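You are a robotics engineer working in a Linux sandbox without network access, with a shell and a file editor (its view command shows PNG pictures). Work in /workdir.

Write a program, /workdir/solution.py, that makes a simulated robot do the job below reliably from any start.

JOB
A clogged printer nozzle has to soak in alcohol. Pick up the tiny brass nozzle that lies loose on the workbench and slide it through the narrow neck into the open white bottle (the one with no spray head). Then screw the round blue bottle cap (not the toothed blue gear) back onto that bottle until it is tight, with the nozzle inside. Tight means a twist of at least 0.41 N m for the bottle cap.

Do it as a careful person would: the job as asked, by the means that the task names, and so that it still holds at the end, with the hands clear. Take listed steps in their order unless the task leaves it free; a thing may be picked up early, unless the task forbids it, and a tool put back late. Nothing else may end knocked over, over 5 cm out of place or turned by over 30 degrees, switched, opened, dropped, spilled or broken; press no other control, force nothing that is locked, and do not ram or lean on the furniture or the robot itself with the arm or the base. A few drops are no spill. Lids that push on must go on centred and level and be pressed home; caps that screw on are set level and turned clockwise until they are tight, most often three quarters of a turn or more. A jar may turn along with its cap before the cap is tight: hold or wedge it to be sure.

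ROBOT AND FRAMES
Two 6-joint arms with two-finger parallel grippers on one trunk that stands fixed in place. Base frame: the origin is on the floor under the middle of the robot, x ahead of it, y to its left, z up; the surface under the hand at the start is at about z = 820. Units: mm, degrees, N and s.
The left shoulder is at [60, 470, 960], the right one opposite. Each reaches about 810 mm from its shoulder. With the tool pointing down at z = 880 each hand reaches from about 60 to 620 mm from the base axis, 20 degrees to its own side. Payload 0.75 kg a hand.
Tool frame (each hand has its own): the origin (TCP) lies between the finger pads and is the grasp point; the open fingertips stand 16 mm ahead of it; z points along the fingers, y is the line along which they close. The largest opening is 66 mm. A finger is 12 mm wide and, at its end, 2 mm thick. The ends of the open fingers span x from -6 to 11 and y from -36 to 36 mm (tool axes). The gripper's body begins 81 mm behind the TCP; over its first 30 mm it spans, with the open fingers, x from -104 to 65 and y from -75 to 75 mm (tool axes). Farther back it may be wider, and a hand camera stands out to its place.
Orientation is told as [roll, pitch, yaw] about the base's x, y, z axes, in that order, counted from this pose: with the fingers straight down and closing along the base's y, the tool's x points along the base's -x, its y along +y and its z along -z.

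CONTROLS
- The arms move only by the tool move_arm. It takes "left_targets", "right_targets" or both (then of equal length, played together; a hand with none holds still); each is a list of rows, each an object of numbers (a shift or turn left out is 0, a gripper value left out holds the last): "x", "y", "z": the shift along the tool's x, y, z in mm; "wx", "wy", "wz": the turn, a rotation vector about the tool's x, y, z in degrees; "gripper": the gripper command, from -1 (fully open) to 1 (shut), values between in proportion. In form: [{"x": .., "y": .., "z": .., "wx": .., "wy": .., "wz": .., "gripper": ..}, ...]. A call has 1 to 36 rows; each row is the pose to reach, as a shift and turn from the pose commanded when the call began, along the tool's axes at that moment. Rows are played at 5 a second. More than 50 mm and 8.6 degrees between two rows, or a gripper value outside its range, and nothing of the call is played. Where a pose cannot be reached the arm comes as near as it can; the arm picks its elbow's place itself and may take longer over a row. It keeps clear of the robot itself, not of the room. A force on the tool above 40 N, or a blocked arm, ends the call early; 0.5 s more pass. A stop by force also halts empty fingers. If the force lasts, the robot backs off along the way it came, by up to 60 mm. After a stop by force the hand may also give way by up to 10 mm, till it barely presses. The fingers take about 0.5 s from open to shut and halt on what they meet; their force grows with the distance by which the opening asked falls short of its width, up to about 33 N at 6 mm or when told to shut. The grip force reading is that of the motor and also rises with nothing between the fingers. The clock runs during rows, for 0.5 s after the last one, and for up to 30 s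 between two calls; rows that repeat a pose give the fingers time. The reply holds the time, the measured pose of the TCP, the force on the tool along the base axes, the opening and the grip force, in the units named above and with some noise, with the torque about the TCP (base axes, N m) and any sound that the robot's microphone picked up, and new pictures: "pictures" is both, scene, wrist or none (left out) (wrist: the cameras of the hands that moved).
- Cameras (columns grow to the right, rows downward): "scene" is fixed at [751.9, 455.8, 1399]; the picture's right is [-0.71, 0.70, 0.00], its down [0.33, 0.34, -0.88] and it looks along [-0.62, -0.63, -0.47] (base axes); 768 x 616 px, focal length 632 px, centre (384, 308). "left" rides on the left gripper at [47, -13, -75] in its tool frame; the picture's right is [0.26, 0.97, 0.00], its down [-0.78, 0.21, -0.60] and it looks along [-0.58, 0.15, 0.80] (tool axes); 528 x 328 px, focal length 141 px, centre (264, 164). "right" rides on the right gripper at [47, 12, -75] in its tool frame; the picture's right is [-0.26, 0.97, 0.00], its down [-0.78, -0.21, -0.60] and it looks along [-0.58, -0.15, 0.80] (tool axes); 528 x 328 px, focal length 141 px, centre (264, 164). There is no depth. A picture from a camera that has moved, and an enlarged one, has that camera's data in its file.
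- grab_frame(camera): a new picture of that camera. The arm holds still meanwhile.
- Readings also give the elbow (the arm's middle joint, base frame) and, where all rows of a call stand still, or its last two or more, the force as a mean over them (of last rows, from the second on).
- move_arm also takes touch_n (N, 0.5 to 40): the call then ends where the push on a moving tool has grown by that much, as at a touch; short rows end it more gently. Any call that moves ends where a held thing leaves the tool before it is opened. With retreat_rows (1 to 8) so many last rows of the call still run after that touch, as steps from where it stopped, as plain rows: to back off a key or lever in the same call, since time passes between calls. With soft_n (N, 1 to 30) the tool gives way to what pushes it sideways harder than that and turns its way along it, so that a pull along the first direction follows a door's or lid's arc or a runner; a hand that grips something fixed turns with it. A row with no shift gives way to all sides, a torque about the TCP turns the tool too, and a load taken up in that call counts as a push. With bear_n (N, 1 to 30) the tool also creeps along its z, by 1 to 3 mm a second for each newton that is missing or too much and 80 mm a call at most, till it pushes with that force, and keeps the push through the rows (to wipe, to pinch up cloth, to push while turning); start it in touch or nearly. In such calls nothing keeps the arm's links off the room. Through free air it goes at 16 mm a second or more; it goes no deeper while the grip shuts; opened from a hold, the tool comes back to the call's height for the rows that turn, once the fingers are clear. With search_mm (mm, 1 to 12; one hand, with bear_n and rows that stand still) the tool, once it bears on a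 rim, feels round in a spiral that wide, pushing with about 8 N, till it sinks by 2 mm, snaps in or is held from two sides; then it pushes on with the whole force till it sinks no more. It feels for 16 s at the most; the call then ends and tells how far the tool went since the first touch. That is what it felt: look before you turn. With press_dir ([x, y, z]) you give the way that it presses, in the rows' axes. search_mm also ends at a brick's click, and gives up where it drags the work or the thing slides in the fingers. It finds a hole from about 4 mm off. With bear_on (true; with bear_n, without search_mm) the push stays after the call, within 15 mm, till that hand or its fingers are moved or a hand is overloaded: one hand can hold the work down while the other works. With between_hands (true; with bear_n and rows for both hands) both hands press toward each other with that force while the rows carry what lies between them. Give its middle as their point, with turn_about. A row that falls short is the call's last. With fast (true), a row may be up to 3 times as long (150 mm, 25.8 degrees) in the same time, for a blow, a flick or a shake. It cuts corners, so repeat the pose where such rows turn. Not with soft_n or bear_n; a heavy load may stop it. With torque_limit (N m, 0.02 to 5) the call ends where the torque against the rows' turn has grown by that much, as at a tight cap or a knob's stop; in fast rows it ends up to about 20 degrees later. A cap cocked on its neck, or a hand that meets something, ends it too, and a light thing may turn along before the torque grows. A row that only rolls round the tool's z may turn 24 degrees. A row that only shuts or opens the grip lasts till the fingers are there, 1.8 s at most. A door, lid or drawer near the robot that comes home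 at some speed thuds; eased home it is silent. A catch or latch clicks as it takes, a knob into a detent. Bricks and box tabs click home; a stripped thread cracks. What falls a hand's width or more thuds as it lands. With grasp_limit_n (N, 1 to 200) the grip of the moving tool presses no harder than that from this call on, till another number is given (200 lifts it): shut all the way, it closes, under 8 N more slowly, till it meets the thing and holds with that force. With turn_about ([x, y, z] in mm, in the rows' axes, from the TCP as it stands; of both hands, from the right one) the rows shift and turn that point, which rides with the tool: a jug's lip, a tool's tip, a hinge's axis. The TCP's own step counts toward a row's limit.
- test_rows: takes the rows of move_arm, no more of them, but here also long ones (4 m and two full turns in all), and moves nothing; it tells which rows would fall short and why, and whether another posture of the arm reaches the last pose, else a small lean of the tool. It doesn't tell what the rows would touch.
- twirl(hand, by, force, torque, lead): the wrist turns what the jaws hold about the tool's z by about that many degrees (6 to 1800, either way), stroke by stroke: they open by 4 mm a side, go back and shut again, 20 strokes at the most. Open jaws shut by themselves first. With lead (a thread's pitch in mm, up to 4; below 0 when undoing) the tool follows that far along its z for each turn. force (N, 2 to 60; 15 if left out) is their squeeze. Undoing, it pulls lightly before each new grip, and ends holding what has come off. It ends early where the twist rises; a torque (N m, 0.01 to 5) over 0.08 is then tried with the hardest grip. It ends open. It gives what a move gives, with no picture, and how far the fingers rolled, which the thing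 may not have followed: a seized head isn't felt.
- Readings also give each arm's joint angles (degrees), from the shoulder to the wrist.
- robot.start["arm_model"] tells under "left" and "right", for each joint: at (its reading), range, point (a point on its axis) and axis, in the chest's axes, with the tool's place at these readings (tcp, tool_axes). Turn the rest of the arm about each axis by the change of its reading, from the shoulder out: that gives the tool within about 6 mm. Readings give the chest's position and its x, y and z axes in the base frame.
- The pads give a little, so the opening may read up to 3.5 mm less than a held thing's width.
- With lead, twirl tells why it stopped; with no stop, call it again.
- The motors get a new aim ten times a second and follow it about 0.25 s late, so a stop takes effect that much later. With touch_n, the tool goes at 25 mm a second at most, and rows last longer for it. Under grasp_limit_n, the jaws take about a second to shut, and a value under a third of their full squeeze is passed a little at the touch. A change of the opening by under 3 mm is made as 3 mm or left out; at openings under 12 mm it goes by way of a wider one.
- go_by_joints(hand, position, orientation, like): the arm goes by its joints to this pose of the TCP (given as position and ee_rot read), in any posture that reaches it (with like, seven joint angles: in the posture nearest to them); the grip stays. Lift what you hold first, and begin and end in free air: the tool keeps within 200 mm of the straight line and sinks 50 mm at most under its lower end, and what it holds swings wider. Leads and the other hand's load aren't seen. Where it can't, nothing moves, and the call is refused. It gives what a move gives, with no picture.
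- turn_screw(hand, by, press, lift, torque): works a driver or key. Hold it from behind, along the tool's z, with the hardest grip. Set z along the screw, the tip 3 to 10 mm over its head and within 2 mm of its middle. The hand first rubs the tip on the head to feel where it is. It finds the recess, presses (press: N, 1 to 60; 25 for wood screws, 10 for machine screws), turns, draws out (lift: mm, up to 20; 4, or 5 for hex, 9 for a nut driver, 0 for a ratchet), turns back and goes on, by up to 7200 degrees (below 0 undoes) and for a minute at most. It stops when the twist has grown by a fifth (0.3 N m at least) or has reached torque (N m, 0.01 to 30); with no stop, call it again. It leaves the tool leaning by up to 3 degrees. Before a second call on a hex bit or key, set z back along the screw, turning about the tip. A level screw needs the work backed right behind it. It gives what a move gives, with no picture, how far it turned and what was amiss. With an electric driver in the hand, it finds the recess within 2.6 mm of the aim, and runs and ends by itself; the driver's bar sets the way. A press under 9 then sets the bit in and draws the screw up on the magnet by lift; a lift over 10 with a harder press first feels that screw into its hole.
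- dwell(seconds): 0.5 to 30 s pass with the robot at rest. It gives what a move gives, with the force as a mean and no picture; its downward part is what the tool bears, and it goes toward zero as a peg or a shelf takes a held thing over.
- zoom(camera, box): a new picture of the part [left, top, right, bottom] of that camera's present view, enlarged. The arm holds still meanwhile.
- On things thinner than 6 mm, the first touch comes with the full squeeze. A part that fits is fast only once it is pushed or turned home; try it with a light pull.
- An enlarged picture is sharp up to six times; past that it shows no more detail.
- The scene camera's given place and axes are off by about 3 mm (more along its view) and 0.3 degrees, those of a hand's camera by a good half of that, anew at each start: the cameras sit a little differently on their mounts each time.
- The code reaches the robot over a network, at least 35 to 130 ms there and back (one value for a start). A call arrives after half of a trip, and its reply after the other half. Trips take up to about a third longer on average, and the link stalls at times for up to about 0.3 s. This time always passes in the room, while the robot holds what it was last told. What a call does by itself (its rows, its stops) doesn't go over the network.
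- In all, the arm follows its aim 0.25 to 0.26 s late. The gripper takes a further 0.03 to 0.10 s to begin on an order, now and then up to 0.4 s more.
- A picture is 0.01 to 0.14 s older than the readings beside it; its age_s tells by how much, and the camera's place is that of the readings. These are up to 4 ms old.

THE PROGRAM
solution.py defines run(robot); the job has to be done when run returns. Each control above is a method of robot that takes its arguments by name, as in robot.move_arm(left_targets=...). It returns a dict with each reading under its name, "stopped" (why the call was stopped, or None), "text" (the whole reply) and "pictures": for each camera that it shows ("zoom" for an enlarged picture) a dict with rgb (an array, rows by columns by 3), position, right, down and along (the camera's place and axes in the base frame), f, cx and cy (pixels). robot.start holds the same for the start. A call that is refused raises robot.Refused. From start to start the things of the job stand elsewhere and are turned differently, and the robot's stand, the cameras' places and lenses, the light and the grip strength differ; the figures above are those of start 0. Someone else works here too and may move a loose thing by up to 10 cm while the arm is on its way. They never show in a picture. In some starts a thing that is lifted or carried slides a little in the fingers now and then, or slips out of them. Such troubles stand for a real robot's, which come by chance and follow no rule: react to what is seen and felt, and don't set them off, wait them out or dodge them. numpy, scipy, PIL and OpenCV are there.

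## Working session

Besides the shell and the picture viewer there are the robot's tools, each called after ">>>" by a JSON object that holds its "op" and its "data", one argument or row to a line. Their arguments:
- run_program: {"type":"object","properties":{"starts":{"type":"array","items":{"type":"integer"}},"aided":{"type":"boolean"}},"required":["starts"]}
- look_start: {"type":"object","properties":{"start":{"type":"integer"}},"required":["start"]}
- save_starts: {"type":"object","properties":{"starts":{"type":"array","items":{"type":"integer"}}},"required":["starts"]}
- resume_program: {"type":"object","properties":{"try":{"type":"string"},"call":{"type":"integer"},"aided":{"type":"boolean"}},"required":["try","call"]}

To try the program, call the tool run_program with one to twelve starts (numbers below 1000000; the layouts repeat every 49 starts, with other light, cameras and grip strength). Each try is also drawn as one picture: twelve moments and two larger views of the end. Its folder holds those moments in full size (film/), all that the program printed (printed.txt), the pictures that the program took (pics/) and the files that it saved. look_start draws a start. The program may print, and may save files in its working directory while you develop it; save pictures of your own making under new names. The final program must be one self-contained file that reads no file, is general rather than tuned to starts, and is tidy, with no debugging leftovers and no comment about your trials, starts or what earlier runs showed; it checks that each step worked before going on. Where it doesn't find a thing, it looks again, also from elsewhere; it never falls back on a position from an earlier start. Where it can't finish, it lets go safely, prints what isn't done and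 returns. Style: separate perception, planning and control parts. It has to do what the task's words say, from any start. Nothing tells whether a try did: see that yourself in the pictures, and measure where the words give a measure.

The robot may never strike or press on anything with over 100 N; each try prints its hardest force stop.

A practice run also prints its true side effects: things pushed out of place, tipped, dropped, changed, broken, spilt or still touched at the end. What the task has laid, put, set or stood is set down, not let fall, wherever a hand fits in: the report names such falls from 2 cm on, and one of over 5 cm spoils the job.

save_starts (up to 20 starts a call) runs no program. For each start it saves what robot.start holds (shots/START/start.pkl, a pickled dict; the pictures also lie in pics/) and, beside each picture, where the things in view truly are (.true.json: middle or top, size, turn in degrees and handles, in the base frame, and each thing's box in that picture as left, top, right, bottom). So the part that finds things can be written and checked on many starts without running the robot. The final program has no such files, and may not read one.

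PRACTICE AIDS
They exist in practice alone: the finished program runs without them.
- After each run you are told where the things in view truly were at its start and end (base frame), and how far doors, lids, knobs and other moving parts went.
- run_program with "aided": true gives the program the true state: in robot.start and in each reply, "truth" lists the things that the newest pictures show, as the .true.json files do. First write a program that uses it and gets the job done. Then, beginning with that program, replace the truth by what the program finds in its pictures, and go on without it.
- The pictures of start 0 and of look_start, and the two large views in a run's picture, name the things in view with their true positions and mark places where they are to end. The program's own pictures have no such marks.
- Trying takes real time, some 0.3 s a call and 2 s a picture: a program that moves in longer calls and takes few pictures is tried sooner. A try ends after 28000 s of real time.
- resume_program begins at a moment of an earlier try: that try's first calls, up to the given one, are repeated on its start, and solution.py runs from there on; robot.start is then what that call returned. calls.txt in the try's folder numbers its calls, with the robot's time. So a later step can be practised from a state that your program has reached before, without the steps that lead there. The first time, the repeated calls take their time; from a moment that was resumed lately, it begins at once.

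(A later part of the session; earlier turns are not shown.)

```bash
        goal = goal_for(pose).shifted(heights[-1] * UP)
        if length(goal.position - arm.tool.position) < tolerance:
            break
        arm.move(goal, pace=3.0, tolerance=0.7 * tolerance, tries=2)
        pose = look(4.0)
    return pose


class Search:
    """Finds the things, and keeps track of where the bottle stands."""

    def __init__(self, cameras):
        self.cameras = cameras
        self.bottle, self.bottle_model = None, bottle_edges

    def see_bottle(self, camera, guess, within, lowest=80.0):
        part = np.array([(lowest, BOTTLE_RADIUS), (max(lowest, 130.0), BOTTLE_RADIUS), (BOTTLE_HEIGHT + 4, RING_RADIUS)])
        picture = self.cameras.close_up(camera, hull_of(guess, part, within + 3))
        return fit_bottle(picture, guess, within, self.bottle_model)

    def see_neck(self, camera, guess, within):
        return self.see_bottle(camera, guess, within, lowest=125.0)

    def see_cap(self, camera, guess, within):
        return fit_cap(self.cameras.close_up(camera, hull_of(guess, CAP_PROFILE, within + 5)), guess, within)

    def see_nozzle(self, camera, guess, within):
        return fit_nozzle(self.cameras.close_up(camera, hull_of(guess, NOZZLE_PROFILE, within + 8)), guess, within)

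    def see_held(self, arm, model, profile, held, pivot):
        picture = self.cameras.close_up(arm.side, hull_of(arm.tool.holding(held), profile, 10.0))
        return fit_held(picture, model, arm.tool, held, pivot)

    def glances(self):
        """Each camera's picture from where it is."""
        for camera in ("scene", "left", "right"):
            yield camera, self.cameras.picture(camera)

    def views(self, enlarged):
        """Glances first, then ever more thorough looks from other places."""
        yield from self.glances()
        if enlarged:
            yield from (("scene", picture) for picture in self.cameras.tiles("scene"))
        for arm in self.cameras.arms.values():
            for lookout in lookouts(arm.kinematics):
                arm.travel(lookout)
                yield arm.side, self.cameras.picture(arm.side)
                if enlarged:
                    yield from ((arm.side, picture) for picture in self.cameras.tiles(arm.side))
            arm.rest()
            yield "scene", self.cameras.picture("scene")

    def first_seen(self, views, guesses, see, profile):
        """A thing's pose on the bench, from the first view whose guess a close-up bears out."""
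        for camera, picture in views:
            for guess in guesses(picture)[:3]:
                pose = see(camera, guess, 12.0)
                if pose is not None:
                    return self.on_bench(camera, pose, profile)
        return None

    def on_bench(self, camera, pose, profile):
        """Move a pose along the line of sight till it rests on the bench.

        A hand's camera points a few degrees off, so its line of sight is first put right by the bottle.
        """
        eye, half = self.cameras.lens(camera).eye, profile[-1, 0] / 2
        sight = pose.at(half) - eye
        if camera != "scene" and profile is not BOTTLE_PROFILE:
            seen = self.see_bottle(camera, self.bottle, 30.0)
            sight = swing(seen.at(60) - eye, self.bottle.at(60) - eye) @ sight if seen else sight
        on_end = abs(pose.axis[2]) > 0.7
        axis = np.sign(pose.axis[2]) * UP if on_end else unit(level(pose.axis))
        z = BENCH_Z + (half if on_end else profile[:, 1].max())
        return Pose(eye + sight * (z - eye[2]) / sight[2] - half * axis, axis)

    def find_bottle(self):
        seen = self.bottle and self.see_bottle("scene", self.bottle, 15.0)
        found = self.on_bench("scene", seen, BOTTLE_PROFILE) if seen else self.first_seen(
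            self.views(False), lambda picture: bottle_guesses(picture, self.bottle_model), self.see_bottle, BOTTLE_PROFILE)
        if found is None:
            raise StepFailed("the bottle was not found")
        self.bottle = found

    def confirm_bottle(self, arm):
        """Make sure, before a hand goes down, that the bottle has not been moved."""
        seen = self.see_bottle("scene", self.bottle, 10.0)
        if seen is not None and length(self.on_bench("scene", seen, BOTTLE_PROFILE).foot - self.bottle.foot) < 12:
            return
        hands = sorted(self.cameras.arms, key=lambda side: side != arm.side)
        if seen is not None or not any(self.see_bottle(side, self.bottle, 25.0) for side in hands):
            raise StepFailed("the bottle is not where it was")

    def find_cap(self):
        cap = self.first_seen(self.views(False), cap_guesses, self.see_cap, CAP_PROFILE)
        if cap is None:
            raise StepFailed("the cap was not found")
        return cap

    def nozzle_in(self, views):
        def guesses(picture):
            return [Pose(np.append(middle[:2], BENCH_Z), UP) for _, middle, _ in nozzle_guesses(picture)]

        return self.first_seen(views, guesses, self.see_nozzle, NOZZLE_PROFILE)

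    def find_nozzle(self):
        nozzle = self.nozzle_in(self.views(True))
        if nozzle is None:
            raise StepFailed("the nozzle was not found")
        return nozzle

    def clutter(self):
        scene, *hands = (picture for _, picture in self.glances())
        return cluttered_points(scene, hands, self.bottle)


class BottleHand:
    """The hand that holds the bottle, and moves it about just clear of the bench."""

    def __init__(self, arm, search):
        self.arm, self.search = arm, search
        self.home = None
        self.around_bottle = False
        self.held = self.stood = self.unloaded_sag = None

    def grasp_for(self, bottle):
        return bottle_grasp(bottle, self.arm.kinematics.azimuth(bottle.foot))

    def look(self, guess):
        bottle = self.search.see_bottle(self.arm.side, guess, 4.0) or self.search.see_bottle(self.arm.side, guess, 18.0)
        if bottle is None:
            raise StepFailed("the bottle does not show between the fingers")
        return bottle

    def take(self):
        """Come down over the neck with the fingers wide open, and grip the body."""
        arm, above = self.arm, self.grasp_for(self.search.bottle).shifted(80 * UP)
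        stand_off = above.shifted(-60 * level(above.rotation[:, 2]))
        arm.grip(FULL_OPENING)
        arm.hover(stand_off)
        self.search.confirm_bottle(arm)
        arm.descend(stand_off)
        self.around_bottle = True
        self.stood = home_in(arm, self.search.see_bottle, self.search.bottle, self.grasp_for, (80, 50, 30), 1.2)
        self.home = self.search.bottle.foot if self.home is None else self.home
        self.grip()

    def grip(self):
        arm, goal = self.arm, self.grasp_for(self.stood)
        arm.press(goal, pace=4.0)
        if abs(arm.tool.position[2] - goal.position[2]) > 8:
            raise StepFailed("the fingers did not get down beside the bottle")
        if not 57 < arm.grip(0) < 65.5:
            raise StepFailed("the fingers did not close on the bottle")
        self.stood = self.look(self.stood)
        self.held, self.unloaded_sag = arm.tool.held(self.stood), arm.sag

    def standing_at(self, foot):
        """The hand's pose when the bottle in it stands at a place."""
        arm = self.arm
        swung = turn([0, 0, arm.kinematics.azimuth(foot) - arm.kinematics.azimuth(self.stood.foot)])
        rotation = swung @ self.grasp_for(self.stood).rotation
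        rotation = swing(rotation @ self.held.axis, swung @ self.stood.axis) @ rotation
        return Tool.placing(self.held.foot, np.append(foot[:2], self.stood.foot[2]), rotation)

    def slid(self):
        """Whether the bottle has slid or swung in the fingers since it was last looked at."""
        if self.arm.width < 50:
            raise StepFailed("the bottle slipped out of the fingers")
        before, self.held = self.held, self.arm.tool.held(self.look(self.arm.tool.holding(self.held)))
        return length(self.held.at(BAND_TOP) - before.at(BAND_TOP)) > 4 or angle_between(self.held.axis, before.axis) > 5

    def carry(self, shift):
        """Lift the bottle and take it along in short stages, for as long as it sits still in the fingers."""
        arm, start = self.arm, self.stood.foot
        arm.move(arm.tool.shifted(CARRY_LIFT * UP), pace=4.0, tolerance=2.5)
        for share in np.linspace(0, 1, int(length(shift) / CARRY_STAGE) + 2)[1:]:
            if self.slid():
                return
            arm.move(self.standing_at(start + share * shift).shifted(CARRY_LIFT * UP), pace=7.0, tries=1)
        self.slid()

    def set_down(self):
        """Stand the bottle on the bench below, and open the fingers so that it settles flat."""
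        arm, held = self.arm, self.held
        if arm.width > 50:
            arm.press(self.standing_at(arm.tool.point(held.foot)).shifted(-1.5 * UP), 2.0, self.unloaded_sag)
        arm.sag, self.held = self.unloaded_sag, None
        arm.relax()
        arm.grip(FULL_OPENING)
        before, self.stood = self.stood, self.look(arm.tool.holding(held))
        self.search.bottle = Pose(self.search.bottle.foot + level(self.stood.at(BAND_TOP) - before.at(BAND_TOP)), UP)

    def move_to(self, place):
        """Bring the held bottle to a place; the fingers end open around it if it had to be moved."""
        for _ in range(ATTEMPTS):
            if length(place - self.search.bottle.foot) < 15:
                return
            if self.held is None:
                self.grip()
            self.carry(place - self.search.bottle.foot)
            self.set_down()
        raise StepFailed("the bottle keeps sliding in the fingers")

    def leave(self):
        """Let go of the bottle, lift the fingers off it and draw back."""
        arm = self.arm
        if self.held is not None:
            self.set_down()
        if self.around_bottle:
            arm.grip(FULL_OPENING)
            rise = self.search.bottle.foot[2] + BOTTLE_GRIP_HEIGHT + 85 - arm.tool.position[2]
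            arm.press(arm.tool.shifted(max(rise, 1) * UP), pace=6.0)
            arm.move(arm.tool.shifted(-60 * level(arm.tool.rotation[:, 2])), tries=1)
            self.around_bottle = False
        arm.rest()

    def make_room(self, thing):
        """Stand the bottle farther from a thing."""
        plan = plan_place_aside(self.arm.kinematics, self.search.bottle, thing, self.search.clutter())
        place = chosen(plan, "there is no room to move the bottle aside")
        self.take()
        self.move_to(place)
        self.leave()
        self.search.find_bottle()

    def put_back(self):
        if self.home is None:
            return
        if not self.around_bottle:
            self.search.find_bottle()
            if length(self.search.bottle.foot - self.home) < 25:
                return
            self.take()
        self.move_to(self.home)
        self.leave()


class PinchingHand:
    """A hand that picks up a small thing and keeps an eye on it."""
    name = model = profile = pivot = widths = opening = None

    def __init__(self, arm, search):
        self.arm, self.search = arm, search
        self.held = self.picked_at = None

    @property
    def holding(self):
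        return self.held is not None and self.widths[0] < self.arm.width < self.widths[1]

    def pick(self, thing, see, grasp_for):
        arm, self.held = self.arm, None
        arm.grip(self.opening)
        arm.hover(grasp_for(thing))
        self.search.confirm_bottle(arm)
        if see(arm.side, thing, 35.0) is None:
            raise StepFailed(f"the {self.name} is not where it was")
        arm.descend(grasp_for(thing).shifted(60 * UP))
        self.search.cameras.calibrate(arm)
        thing = home_in(arm, see, thing, grasp_for, (25, 8, 0), 1.2)
        held, self.picked_at = arm.tool.held(thing), arm.tool
        self.held = Pose(held.foot * [1, 0, 1], unit(held.axis * [1, 0, 1]))
        arm.grip(0)
        if not self.holding:
            arm.grip(self.opening)
            raise StepFailed(f"the fingers missed the {self.name}")
        arm.move(arm.tool.shifted(25 * UP), pace=8.0, tries=1)
        self.check_hold()

    def check_hold(self, picture=None):
        """Make sure that the thing is still in the hand, and see how it sits."""
        arm = self.arm
        if not self.holding:
            raise StepFailed(f"the {self.name} slipped out of the fingers")
        picture = picture or self.search.cameras.close_up(arm.side, hull_of(arm.tool.holding(self.held), self.profile, 10))
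        self.held = fit_held(picture, self.model, arm.tool, self.held, self.pivot) or self.held

    def put_down(self):
        """Set the thing down where it was picked up."""
        if self.holding:
            self.arm.travel(self.picked_at.shifted(25 * UP))
            self.arm.press(self.picked_at.shifted(-1 * UP))
            self.arm.grip(self.opening)
            self.arm.rest()
        self.held = None


class NozzleHand(PinchingHand):
    name, model, profile, pivot = "nozzle", staticmethod(nozzle_edges), NOZZLE_PROFILE, 15.0
    widths, opening = (3.0, 11.0), NOZZLE_OPENING

    def plan(self, nozzle):
        return plan_nozzle_grasp(self.arm.kinematics, nozzle, self.search.bottle)

    def take(self, nozzle):
        rotation = chosen(self.plan(nozzle), "neither hand can get at the nozzle")
        self.pick(nozzle, self.search.see_nozzle, lambda pose: nozzle_grasp(pose, rotation))

    def slide_into_bottle(self):
        """Lower the nozzle into the mouth, and let go only once it is seen to hang there."""
        arm, search = self.arm, self.search
        plan = plan_drop(drop_postures(arm.kinematics, search.bottle), self.held.axis)
        rotation = chosen(plan, "the hand cannot bring the nozzle over the bottle")

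        def goal_for(bottle):
            return nozzle_drop(bottle, self.held, rotation)

        arm.hover(goal_for(search.bottle).shifted(40 * UP))
        search.confirm_bottle(arm)
        arm.descend(goal_for(search.bottle).shifted(40 * UP))
        self.check_hold()
        bottle = home_in(arm, search.see_neck, search.bottle, goal_for, (15, 0), 2.0)
        self.check_hold()
        if length(goal_for(bottle).position - arm.tool.position) > 5:
            raise StepFailed("the nozzle does not hang in the mouth")
        held, self.held = self.held, None
        arm.grip(20)
        arm.move(arm.tool.shifted(30 * UP), pace=10.0, tries=1)
        place = arm.tool.holding(held)
        if shows_brass(search.cameras.close_up(arm.side, hull_of(place, NOZZLE_PROFILE, 8.0)), place):
            raise StepFailed("the nozzle is still in the hand")


class CapHand(PinchingHand):
    name, model, profile, pivot = "cap", staticmethod(held_cap_edges), CAP_PROFILE, CAP_HEIGHT / 2
    widths, opening = (26.0, 34.0), CAP_OPENING

    def __init__(self, arm, search):
        super().__init__(arm, search)
        self.seated = False

    def plan(self, cap):
        return plan_cap_grasp(self.arm.kinematics, cap, self.search.bottle)

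    def take(self, cap):
        rotation = chosen(self.plan(cap), "the hand cannot get at the cap")
        self.pick(cap, self.search.see_cap, lambda pose: cap_grasp(pose, rotation))

    def see_neck(self, bottle, within):
        """See the held cap and the bottle in one picture. Gives the bottle's pose."""
        arm = self.arm
        points = np.vstack([hull_of(arm.tool.holding(self.held), CAP_PROFILE, 8.0),
                            hull_of(bottle, BOTTLE_PROFILE[BOTTLE_PROFILE[:, 0] >= 120], within + 2)])
        picture = self.search.cameras.close_up(arm.side, points)
        self.check_hold(picture)
        cap = arm.tool.holding(self.held)
        picture.hide(hull_of(cap, CAP_PROFILE), picture.scale(cap.foot))
        seen = fit_bottle(picture, bottle, within, bottle_edges) or fit_bottle(picture, bottle, within + 6, bottle_edges)
        if seen is None:
            raise StepFailed("the neck does not show under the cap")
        return seen

    def seat(self):
        """Set the cap level on the neck. Where it lands on the rim instead, lift it and aim anew."""
        arm, bottle = self.arm, self.search.bottle
        rotation = chosen(plan_seating(arm.kinematics, bottle, self.held), "the hand cannot bring the cap over the neck")

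        def goal(gap):
            return cap_over_neck(bottle, self.held, rotation).shifted(gap * bottle.axis)

        def offset():
            return (arm.tool.point(self.held.foot) - bottle.at(BOTTLE_HEIGHT)) @ bottle.frame

        arm.travel(goal(35))
        bottle = self.see_neck(bottle, 25.0)
        for gap in (18, 8):
            arm.move(goal(gap), pace=4.0, tolerance=1.5, tries=2)
            bottle = self.see_neck(bottle, 3.0)
        for _ in range(12):
            for _ in range(6):
                arm.move(goal(3), pace=3.0, tries=1)
                bottle = self.see_neck(bottle, 3.0)
                if length(offset()[:2]) < 0.6:
                    break
            arm.press(arm.tool.shifted(-(offset()[2] + 7) * bottle.axis), pace=1.5)
            bottle = self.see_neck(bottle, 4.0)
            if offset()[2] < -2.5:
                arm.press(goal(-CAP_SEAT_DEPTH - 5), pace=2.0)
                bottle = self.see_neck(bottle, 4.0)
                if offset()[2] < 2 - CAP_SEAT_DEPTH:
                    self.seated, self.search.bottle_model = True, capped_bottle_edges
                    return
            arm.press(arm.tool.shifted((6 - offset()[2]) * bottle.axis))
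            bottle = self.see_neck(bottle, 4.0)
        raise StepFailed("the cap did not go onto the neck")

    @property
    def ready_to_turn(self):
        """Whether the cap sits on the wrist's axis, and the wrist has room to turn."""
        return (self.holding and self.arm.roll_angle < 150 and angle_between(self.held.axis, -UP) < 8
                and length(level(self.held.at(self.pivot))) < 3.5)

    def release(self):
        """Open the fingers around the cap on the bottle, and lift them off."""
        if self.seated and self.held is not None:
            self.held = None
            self.arm.relax()
            self.arm.grip(CAP_OPENING)
            self.arm.press(self.arm.tool.shifted(30 * UP), pace=6.0)

    def grip_on_neck(self):
        """Take hold of the seated cap from straight above, with the wrist wound back, and bear lightly on it."""
        arm, search = self.arm, self.search
        rotation = aim(arm.kinematics.azimuth(search.bottle.foot), 0, -150)

        def goal_for(bottle):
            return cap_grasp(Pose(bottle.at(BOTTLE_HEIGHT - CAP_SEAT_DEPTH), bottle.axis), rotation)

        self.release()
        arm.grip(CAP_OPENING)
        arm.travel(goal_for(search.bottle).shifted(40 * UP))
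        home_in(arm, search.see_neck, search.bottle, goal_for, (18, 0), 1.2)
        self.held = Pose(CAP_GRIP + CAP_HEIGHT / 2 * UP, -UP)
        arm.grip(0)
        if not self.holding:
            raise StepFailed("the fingers missed the cap on the bottle")
        arm.press(arm.tool.shifted(-4 * UP))

    def tighten(self):
        """Turn the cap clockwise till its twist, beyond the wrist's own friction, is as aimed or the fingers slip."""
        arm, turned, running, twists = self.arm, 0.0, [0.07], []
        while turned < 1000:
            if not self.ready_to_turn:
                self.grip_on_neck()
            angle = 5.0 if twists else 20.0
            stopped = arm.roll(angle, THREAD_PITCH * angle / 360, **({} if twists else {"torque_limit": 0.45}))
            turned += angle
            twist = arm.twist - np.median(running)
            if twist < 0.12 and not stopped and len(twists) % 4 == 0:
                running, twists = running + [arm.twist], []
                continue
            twists.append(twist)
            if twist >= AIMED_TWIST or len(twists) > 5 and max(twists[-4:]) < max(twists[:-4]) + 0.02:
                break
        if max(twists, default=0) < TIGHT_TWIST:
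            raise StepFailed("the cap did not get tight")

    def check_seat(self):
        """See that the cap sits level and all the way down."""
        for camera in ("scene", self.arm.side):
            bottle = self.search.see_neck(camera, self.search.bottle, 20.0)
            if bottle is not None:
                top = Pose(bottle.at(BOTTLE_HEIGHT - CAP_SEAT_DEPTH), bottle.axis)
                depth = cap_depth(self.search.cameras.close_up(camera, hull_of(top, CAP_PROFILE, 14.0)), bottle)
                if depth is not None and depth > CAP_SEAT_DEPTH:
                    return
        raise StepFailed("the cap does not show level and fully down on the neck")


class Job:
    """The steps of the job. Each can be begun again from the state that a failed try has left."""

    def __init__(self, robot):
        link = Link(robot)
        left, right = self.arms = Arm(link, "left"), Arm(link, "right")
        self.search = Search(Cameras(link, self.arms))
        self.nozzle_hands = [NozzleHand(arm, self.search) for arm in self.arms]
        self.bottle_hand, self.cap_hand = BottleHand(left, self.search), CapHand(right, self.search)

    def pick_up(self, hands, find):
        """Take a thing with the hand that gets at it best; the bottle is moved aside if it is in the way."""
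        thing = find()
        if min(hand.plan(thing)[0] for hand in hands) > CROWDED and length(level(thing.foot - self.search.bottle.foot)) < 140:
            self.cap_hand.arm.rest()
            self.bottle_hand.make_room(thing)
            thing = find()
        hand = min(hands, key=lambda hand: hand.plan(thing)[0])
        for arm in self.arms:
            if arm is not hand.arm:
                arm.rest()
        hand.take(thing)
        return hand

    def put_nozzle_in(self):
        self.search.find_bottle()
        hand = next((hand for hand in self.nozzle_hands if hand.holding), None)
        hand = hand or self.pick_up(self.nozzle_hands, self.search.find_nozzle)
        hand.slide_into_bottle()
        hand.arm.rest()
        if self.search.nozzle_in(self.search.glances()) is not None:
            raise StepFailed("the nozzle is on the bench again")

    def screw_cap_on(self):
        search, bottle_hand, cap_hand = self.search, self.bottle_hand, self.cap_hand
        search.find_bottle()
        if not cap_hand.seated and not cap_hand.holding:
            self.pick_up([cap_hand], search.find_cap)
        cap_hand.arm.rest()
        plan = plan_capping_place(bottle_hand.arm.kinematics, cap_hand.arm.kinematics, search.bottle, search.clutter())
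        place = chosen(plan, "there is no place where both hands can work on the bottle")
        bottle_hand.take()
        bottle_hand.move_to(place)
        if bottle_hand.held is None:
            bottle_hand.grip()
        if not cap_hand.seated:
            cap_hand.seat()
        cap_hand.tighten()
        cap_hand.release()
        cap_hand.check_seat()
        cap_hand.arm.rest()

    def put_things_down(self):
        for hand in (*self.nozzle_hands, self.cap_hand):
            hand.put_down()

    def step_back(self):
        """Leave the bottle standing free, and bring both hands up and away."""
        for action in (self.cap_hand.release, self.cap_hand.arm.rest, self.bottle_hand.leave):
            for _ in range(3):
                try:
                    action()
                    break
                except StepFailed as failure:
                    print(f"While stepping back: {failure}.")

    def persist(self, step, missing):
        """Try a step till it works; else say what is not done."""
        for _ in range(ATTEMPTS):
            try:
                step()
                return True
            except StepFailed as failure:
                print(f"Setback: {failure}.")
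                self.step_back()
        print(f"Not done: {missing}.")
        return False


def run(robot):
    job = Job(robot)
    done = (job.persist(job.put_nozzle_in, "the nozzle is not in the bottle, and the cap is not on")
            and job.persist(job.screw_cap_on, "the cap is not on tight"))
    job.persist(job.bottle_hand.put_back, "the bottle is not back in its place")
    job.persist(job.put_things_down, "a hand still holds something")
    if done:
        print("The nozzle is in the bottle, and the cap is on tight.")
EOF
python - <<'EOF'
p='/workdir/dev/src/4_job.py'; s=open(p).read()
a=s.index("    def see_held("); b=s.index("    def glances(")
s=s[:a]+s[b:]
open(p,'w').write(s)
p='/workdir/dev/tail.py'; s=open(p).read()
a=s.index("for _n in ('fit_bottle'"); b=s.index("def _moved(")
s=s[:a]+'''for _n in ('fit_bottle', 'fit_cap', 'fit_nozzle', 'camera_offset', 'fit_held', 'cap_depth'): _wrap(globals(), _n, extra=_keep(_n))
for _n in ('plan_nozzle_grasp', 'plan_cap_grasp', 'plan_seating', 'plan_capping_place', 'plan_place_aside'): _wrap(globals(), _n)
for _c, _ns in ((Job, 'pick_up put_nozzle_in screw_cap_on step_back'), (BottleHand, 'take grip carry set_down leave make_room put_back'),
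                (PinchingHand, 'pick put_down'), (NozzleHand, 'slide_into_bottle'), (CapHand, 'seat release grip_on_neck tighten check_seat'),
                (Search, 'find_bottle confirm_bottle find_cap find_nozzle')):
    for _n in _ns.split(): _wrap(_c, _n, enter=True)
def _clut(a, k, r):
    im = np.full((800, 500), 255, np.uint8)
    for q in r: cv2.rectangle(im, (int(q[0] - 153), int(397 - q[1])), (int(q[0] - 147), int(403 - q[1])), 0, -1)
    cv2.circle(im, (int(a[2].foot[0] - 150), int(400 - a[2].foot[1])), 33, 128, 2); cv2.imwrite('clutter%d.png' % _S['calls'], im)
_wrap(globals(), 'cluttered_points', extra=_clut)
'''+s[b:]
a=s.index("_see = Job.see_cap_and_neck"); b=s.index("_wrap(Arm, 'roll'")
s=s[:a]+'''_see = CapHand.see_neck
def _see2(self, *a):
    b = _see(self, *a); c = self.arm.tool.holding(self.held)
    _log('  CAP-NECK', (c.foot - b.at(178)) @ b.frame, 'tilt', turn_of(swing(b.axis, c.axis))[:2]); return b
CapHand.see_neck = _see2
_wrap(BottleHand, 'slid', extra=lambda a, k, r: _log('  slid', r, _fmt(a[0].held)))
'''+s[b:]
s=s.replace("SPY = ('carry_bottle', 'put_bottle_back')\n","").replace("    if _S.get('spy'): a[0].link.robot.grab_frame(camera='scene')\n","")
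s=s.replace("_run = run\n","_run = run\n_print = print\ndef print(*a, **k):\n    _print(*a, **k)\n    if 'file' not in k: _log('PRINT', *a)\n")
open(p,'w').write(s)
EOF
sh build.sh; cat > plan_test.py <<'EOF'
from dbg import *
import time
np.set_printoptions(precision=0)
ims=[]
for i in range(35):
    s,T=start(i); K=[Kinematics(s,x) for x in ('left','right')]
    n=Pose(np.r_[T['brass nozzle']['centre'][:2],820.],UP); b=Pose(np.r_[T['alcohol bottle']['centre'][:2],820.],UP)
    P={c:Picture(s['pictures'][c]) for c in ('scene','left','right')}
    g=cap_guesses(P['right']); lamp=T['lamp head']['centre'] if 'lamp head' in T else None
    trig=T.get('spray bottle trigger'); spray=np.array(trig['centre'])+[7,-30,0] if trig else np.array([2000,0,0.])
    cap=Pose(np.r_[T['bottle cap']['centre'][:2],820.] if 'bottle cap' in T else np.r_[spray[:2]-[240,140],820.],UP)
    def sg(t,o):
        p=t.point(hand_points(o)); return np.hypot(np.maximum(np.hypot(*(p[:,:2]-spray[:2]).T)-45,0),np.maximum(p[:,2]-1045,0)).min()
    t0=time.time(); out=[]
    f=lambda k,R,p: '(%d,%d)'%(round((azimuth_of(R[:,2])-k.azimuth(p)+180)%360-180),round(angle_between(R[:,2],-UP)))
    c,R,k,nm=min([(*plan_nozzle_grasp(k,n,b),k,nm) for k,nm in zip(K,'LR')],key=lambda x:x[0])
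    cl=cluttered_points(P['scene'],[P['left'],P['right']],b)
    if np.isfinite(c):
        c2,R2=plan_drop(drop_postures(k,b),n.axis@R); t=nozzle_grasp(n,R)
        out.append('%s %.1f %s %s sg %d %d'%(nm,c,f(k,R,n.foot),f(k,R2,b.foot),sg(t,32),sg(nozzle_drop(b,t.held(n),R2),32)))
    if c>4: out.append('ASIDE %.1f %s'%plan_place_aside(K[0],b,n,cl))
    if cap.foot[0]<1000:
        c,R=plan_cap_grasp(K[1],cap,b); out.append('cap %.1f %s'%(c,f(K[1],R,cap.foot) if angle_between(R[:,2],-UP)>1 else ''))
        if c>4: out.append('ASIDE %.1f %s'%plan_place_aside(K[0],b,cap,cl))
        cl2=cl[np.linalg.norm(cl-cap.foot,axis=1)>45]
    else: cl2=cl
    c,pl=plan_capping_place(K[0],K[1],b,cl2)
    print(i,' | '.join(out),'spot %.1f'%c,pl[:2],'sg %d'%sg(bottle_grasp(b,K[0].azimuth(b.foot)),66),round(time.time()-t0,1))
    im=np.full((800,500,3),255,np.uint8)
    for q in cl: cv2.rectangle(im,(int(q[0]-153),int(397-q[1])),(int(q[0]-147),int(403-q[1])),(0,0,0),-1)
    for q,col in((b.foot,(255,0,0)),(pl,(0,0,255))): cv2.circle(im,(int(q[0]-150),int(400-q[1])),33,col,3)
    ims.append(im)
mont(ims,'m1.png',12,0.25)
EOF
python plan_test.py
```

```text
0 L 2.4 (-45,30) (0,30) sg 134 230 | cap 0.0  spot 7.2 [ 400. -105.] sg 230 0.7
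1 L 0.3 (15,20) (0,20) sg 258 200 | cap 0.0  spot 11.6 [355. -75.] sg 231 0.7
2 L 0.0 (0,10) (0,10) sg 224 186 | cap 0.0  spot 1.7 [295. -60.] sg 209 0.8
3 ASIDE 1.5 [460. 180. 820.] | cap 0.0  spot 8.3 [340. -60.] sg 177 0.9
4 L 0.2 (-15,20) (0,20) sg 235 132 | cap 0.0  spot 2.7 [295. -45.] sg 133 0.8
5 L 0.1 (0,20) (0,20) sg 266 126 | cap 0.0  spot 2.4 [325. -75.] sg 124 0.8
6 L 0.9 (0,20) (0,40) sg 178 92 | cap 0.1  spot 2.2 [340. -75.] sg 69 0.9
7 ASIDE 1.3 [475.  45. 820.] | cap 0.0  spot 2.9 [340. -75.] sg 171 1.4
8 ASIDE 1.3 [415.  30. 820.] | cap 0.0  spot 3.7 [325. -75.] sg 66 1.1
9 L 0.2 (0,20) (0,20) sg 253 206 | cap 0.0  spot 0.8 [295. -60.] sg 215 0.8
10 L 1.6 (15,20) (0,50) sg 58 77 | cap 1.3  spot 3.4 [340. -90.] sg 63 0.8
11 L 2.1 (-30,30) (0,30) sg 140 104 | cap 5.5 (-15,30) | ASIDE 3.3 [490. 105. 820.] spot 4.7 [325. -30.] sg 108 1.4
12 L 1.6 (0,20) (0,50) sg 146 66 | cap 3.2 (15,15) spot 2.0 [ 400. -135.] sg 63 0.8
13 L 0.1 (0,10) (0,10) sg 241 147 | cap 0.0  spot 3.7 [280. -45.] sg 195 0.6
14 L 1.6 (15,20) (0,40) sg 100 102 | cap 1.9  spot 1.2 [ 385. -120.] sg 95 0.8
15 L 0.7 (0,10) (0,30) sg 291 133 | cap 0.0  spot 2.2 [325. -75.] sg 111 0.9
16 L 0.2 (0,20) (0,20) sg 224 92 | cap 0.1  spot 3.1 [325. -75.] sg 83 0.5
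17 R 0.5 (0,20) (0,30) sg 247 136 | cap 0.0  spot 2.1 [ 370. -105.] sg 134 0.5
18 L 0.0 (0,10) (0,10) sg 211 136 | cap 0.0  spot 2.5 [295. -60.] sg 164 0.5
19 L 2.1 (0,20) (0,50) sg 1498 1405 spot 5.0 [400. -75.] sg 1386 0.5
20 L 0.0 (0,10) (0,10) sg 198 160 | cap 1.4  spot 2.1 [310. -60.] sg 184 0.5
21 L 2.0 (-30,20) (0,50) sg 276 40 | cap 0.1  spot 2.7 [ 415. -150.] sg 20 0.5
22 L 1.9 (0,20) (0,50) sg 1493 1433 spot 3.3 [340. -60.] sg 1419 0.5
23 R 0.9 (-60,20) (0,20) sg 104 95 | cap 3.6 (-60,15) spot 1.2 [ 385. -120.] sg 76 0.5
24 ASIDE 1.7 [310. 150. 820.] | cap 0.0  spot 2.7 [310. -60.] sg 141 0.6
25 R 2.5 (-60,30) (0,40) sg 199 122 | cap 0.0  spot 2.6 [310. -60.] sg 126 0.5
26 L 0.5 (-15,20) (0,30) sg 214 105 | cap 0.1  spot 2.3 [340. -90.] sg 89 0.5
27 L 0.7 (0,10) (0,30) sg 315 81 | cap 0.0  spot 5.5 [295. -30.] sg 58 0.5
28 ASIDE 1.3 [385. -45. 820.] | cap 0.0  spot 2.2 [325. -75.] sg 134 0.8
29 L 0.3 (0,20) (0,30) sg 70 162 | cap inf  | ASIDE 1.2 [340.  30. 820.] spot 0.7 [325. -75.] sg 176 0.8
30 L 0.2 (15,20) (0,20) sg 142 92 | cap 0.0  spot 4.6 [325. -75.] sg 86 0.4
31 L 0.8 (0,20) (0,40) sg 90 193 | cap 6.1 (60,30) | ASIDE 1.0 [295. -30. 820.] spot 0.0 [311. -87.] sg 202 0.8
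32 L 0.3 (0,20) (0,30) sg 93 153 | cap inf  | ASIDE 1.4 [310.  75. 820.] spot 1.5 [310. -60.] sg 166 0.8
33 L 0.1 (0,20) (0,20) sg 1315 1450 spot 8.4 [385. -60.] sg 1482 0.7
34 L 0.8 (0,20) (0,40) sg 1469 1528 | cap 5.2 (45,15) | ASIDE 1.0 [385.  15. 820.] spot 1.9 [ 400. -120.] sg 1534 1.3
```

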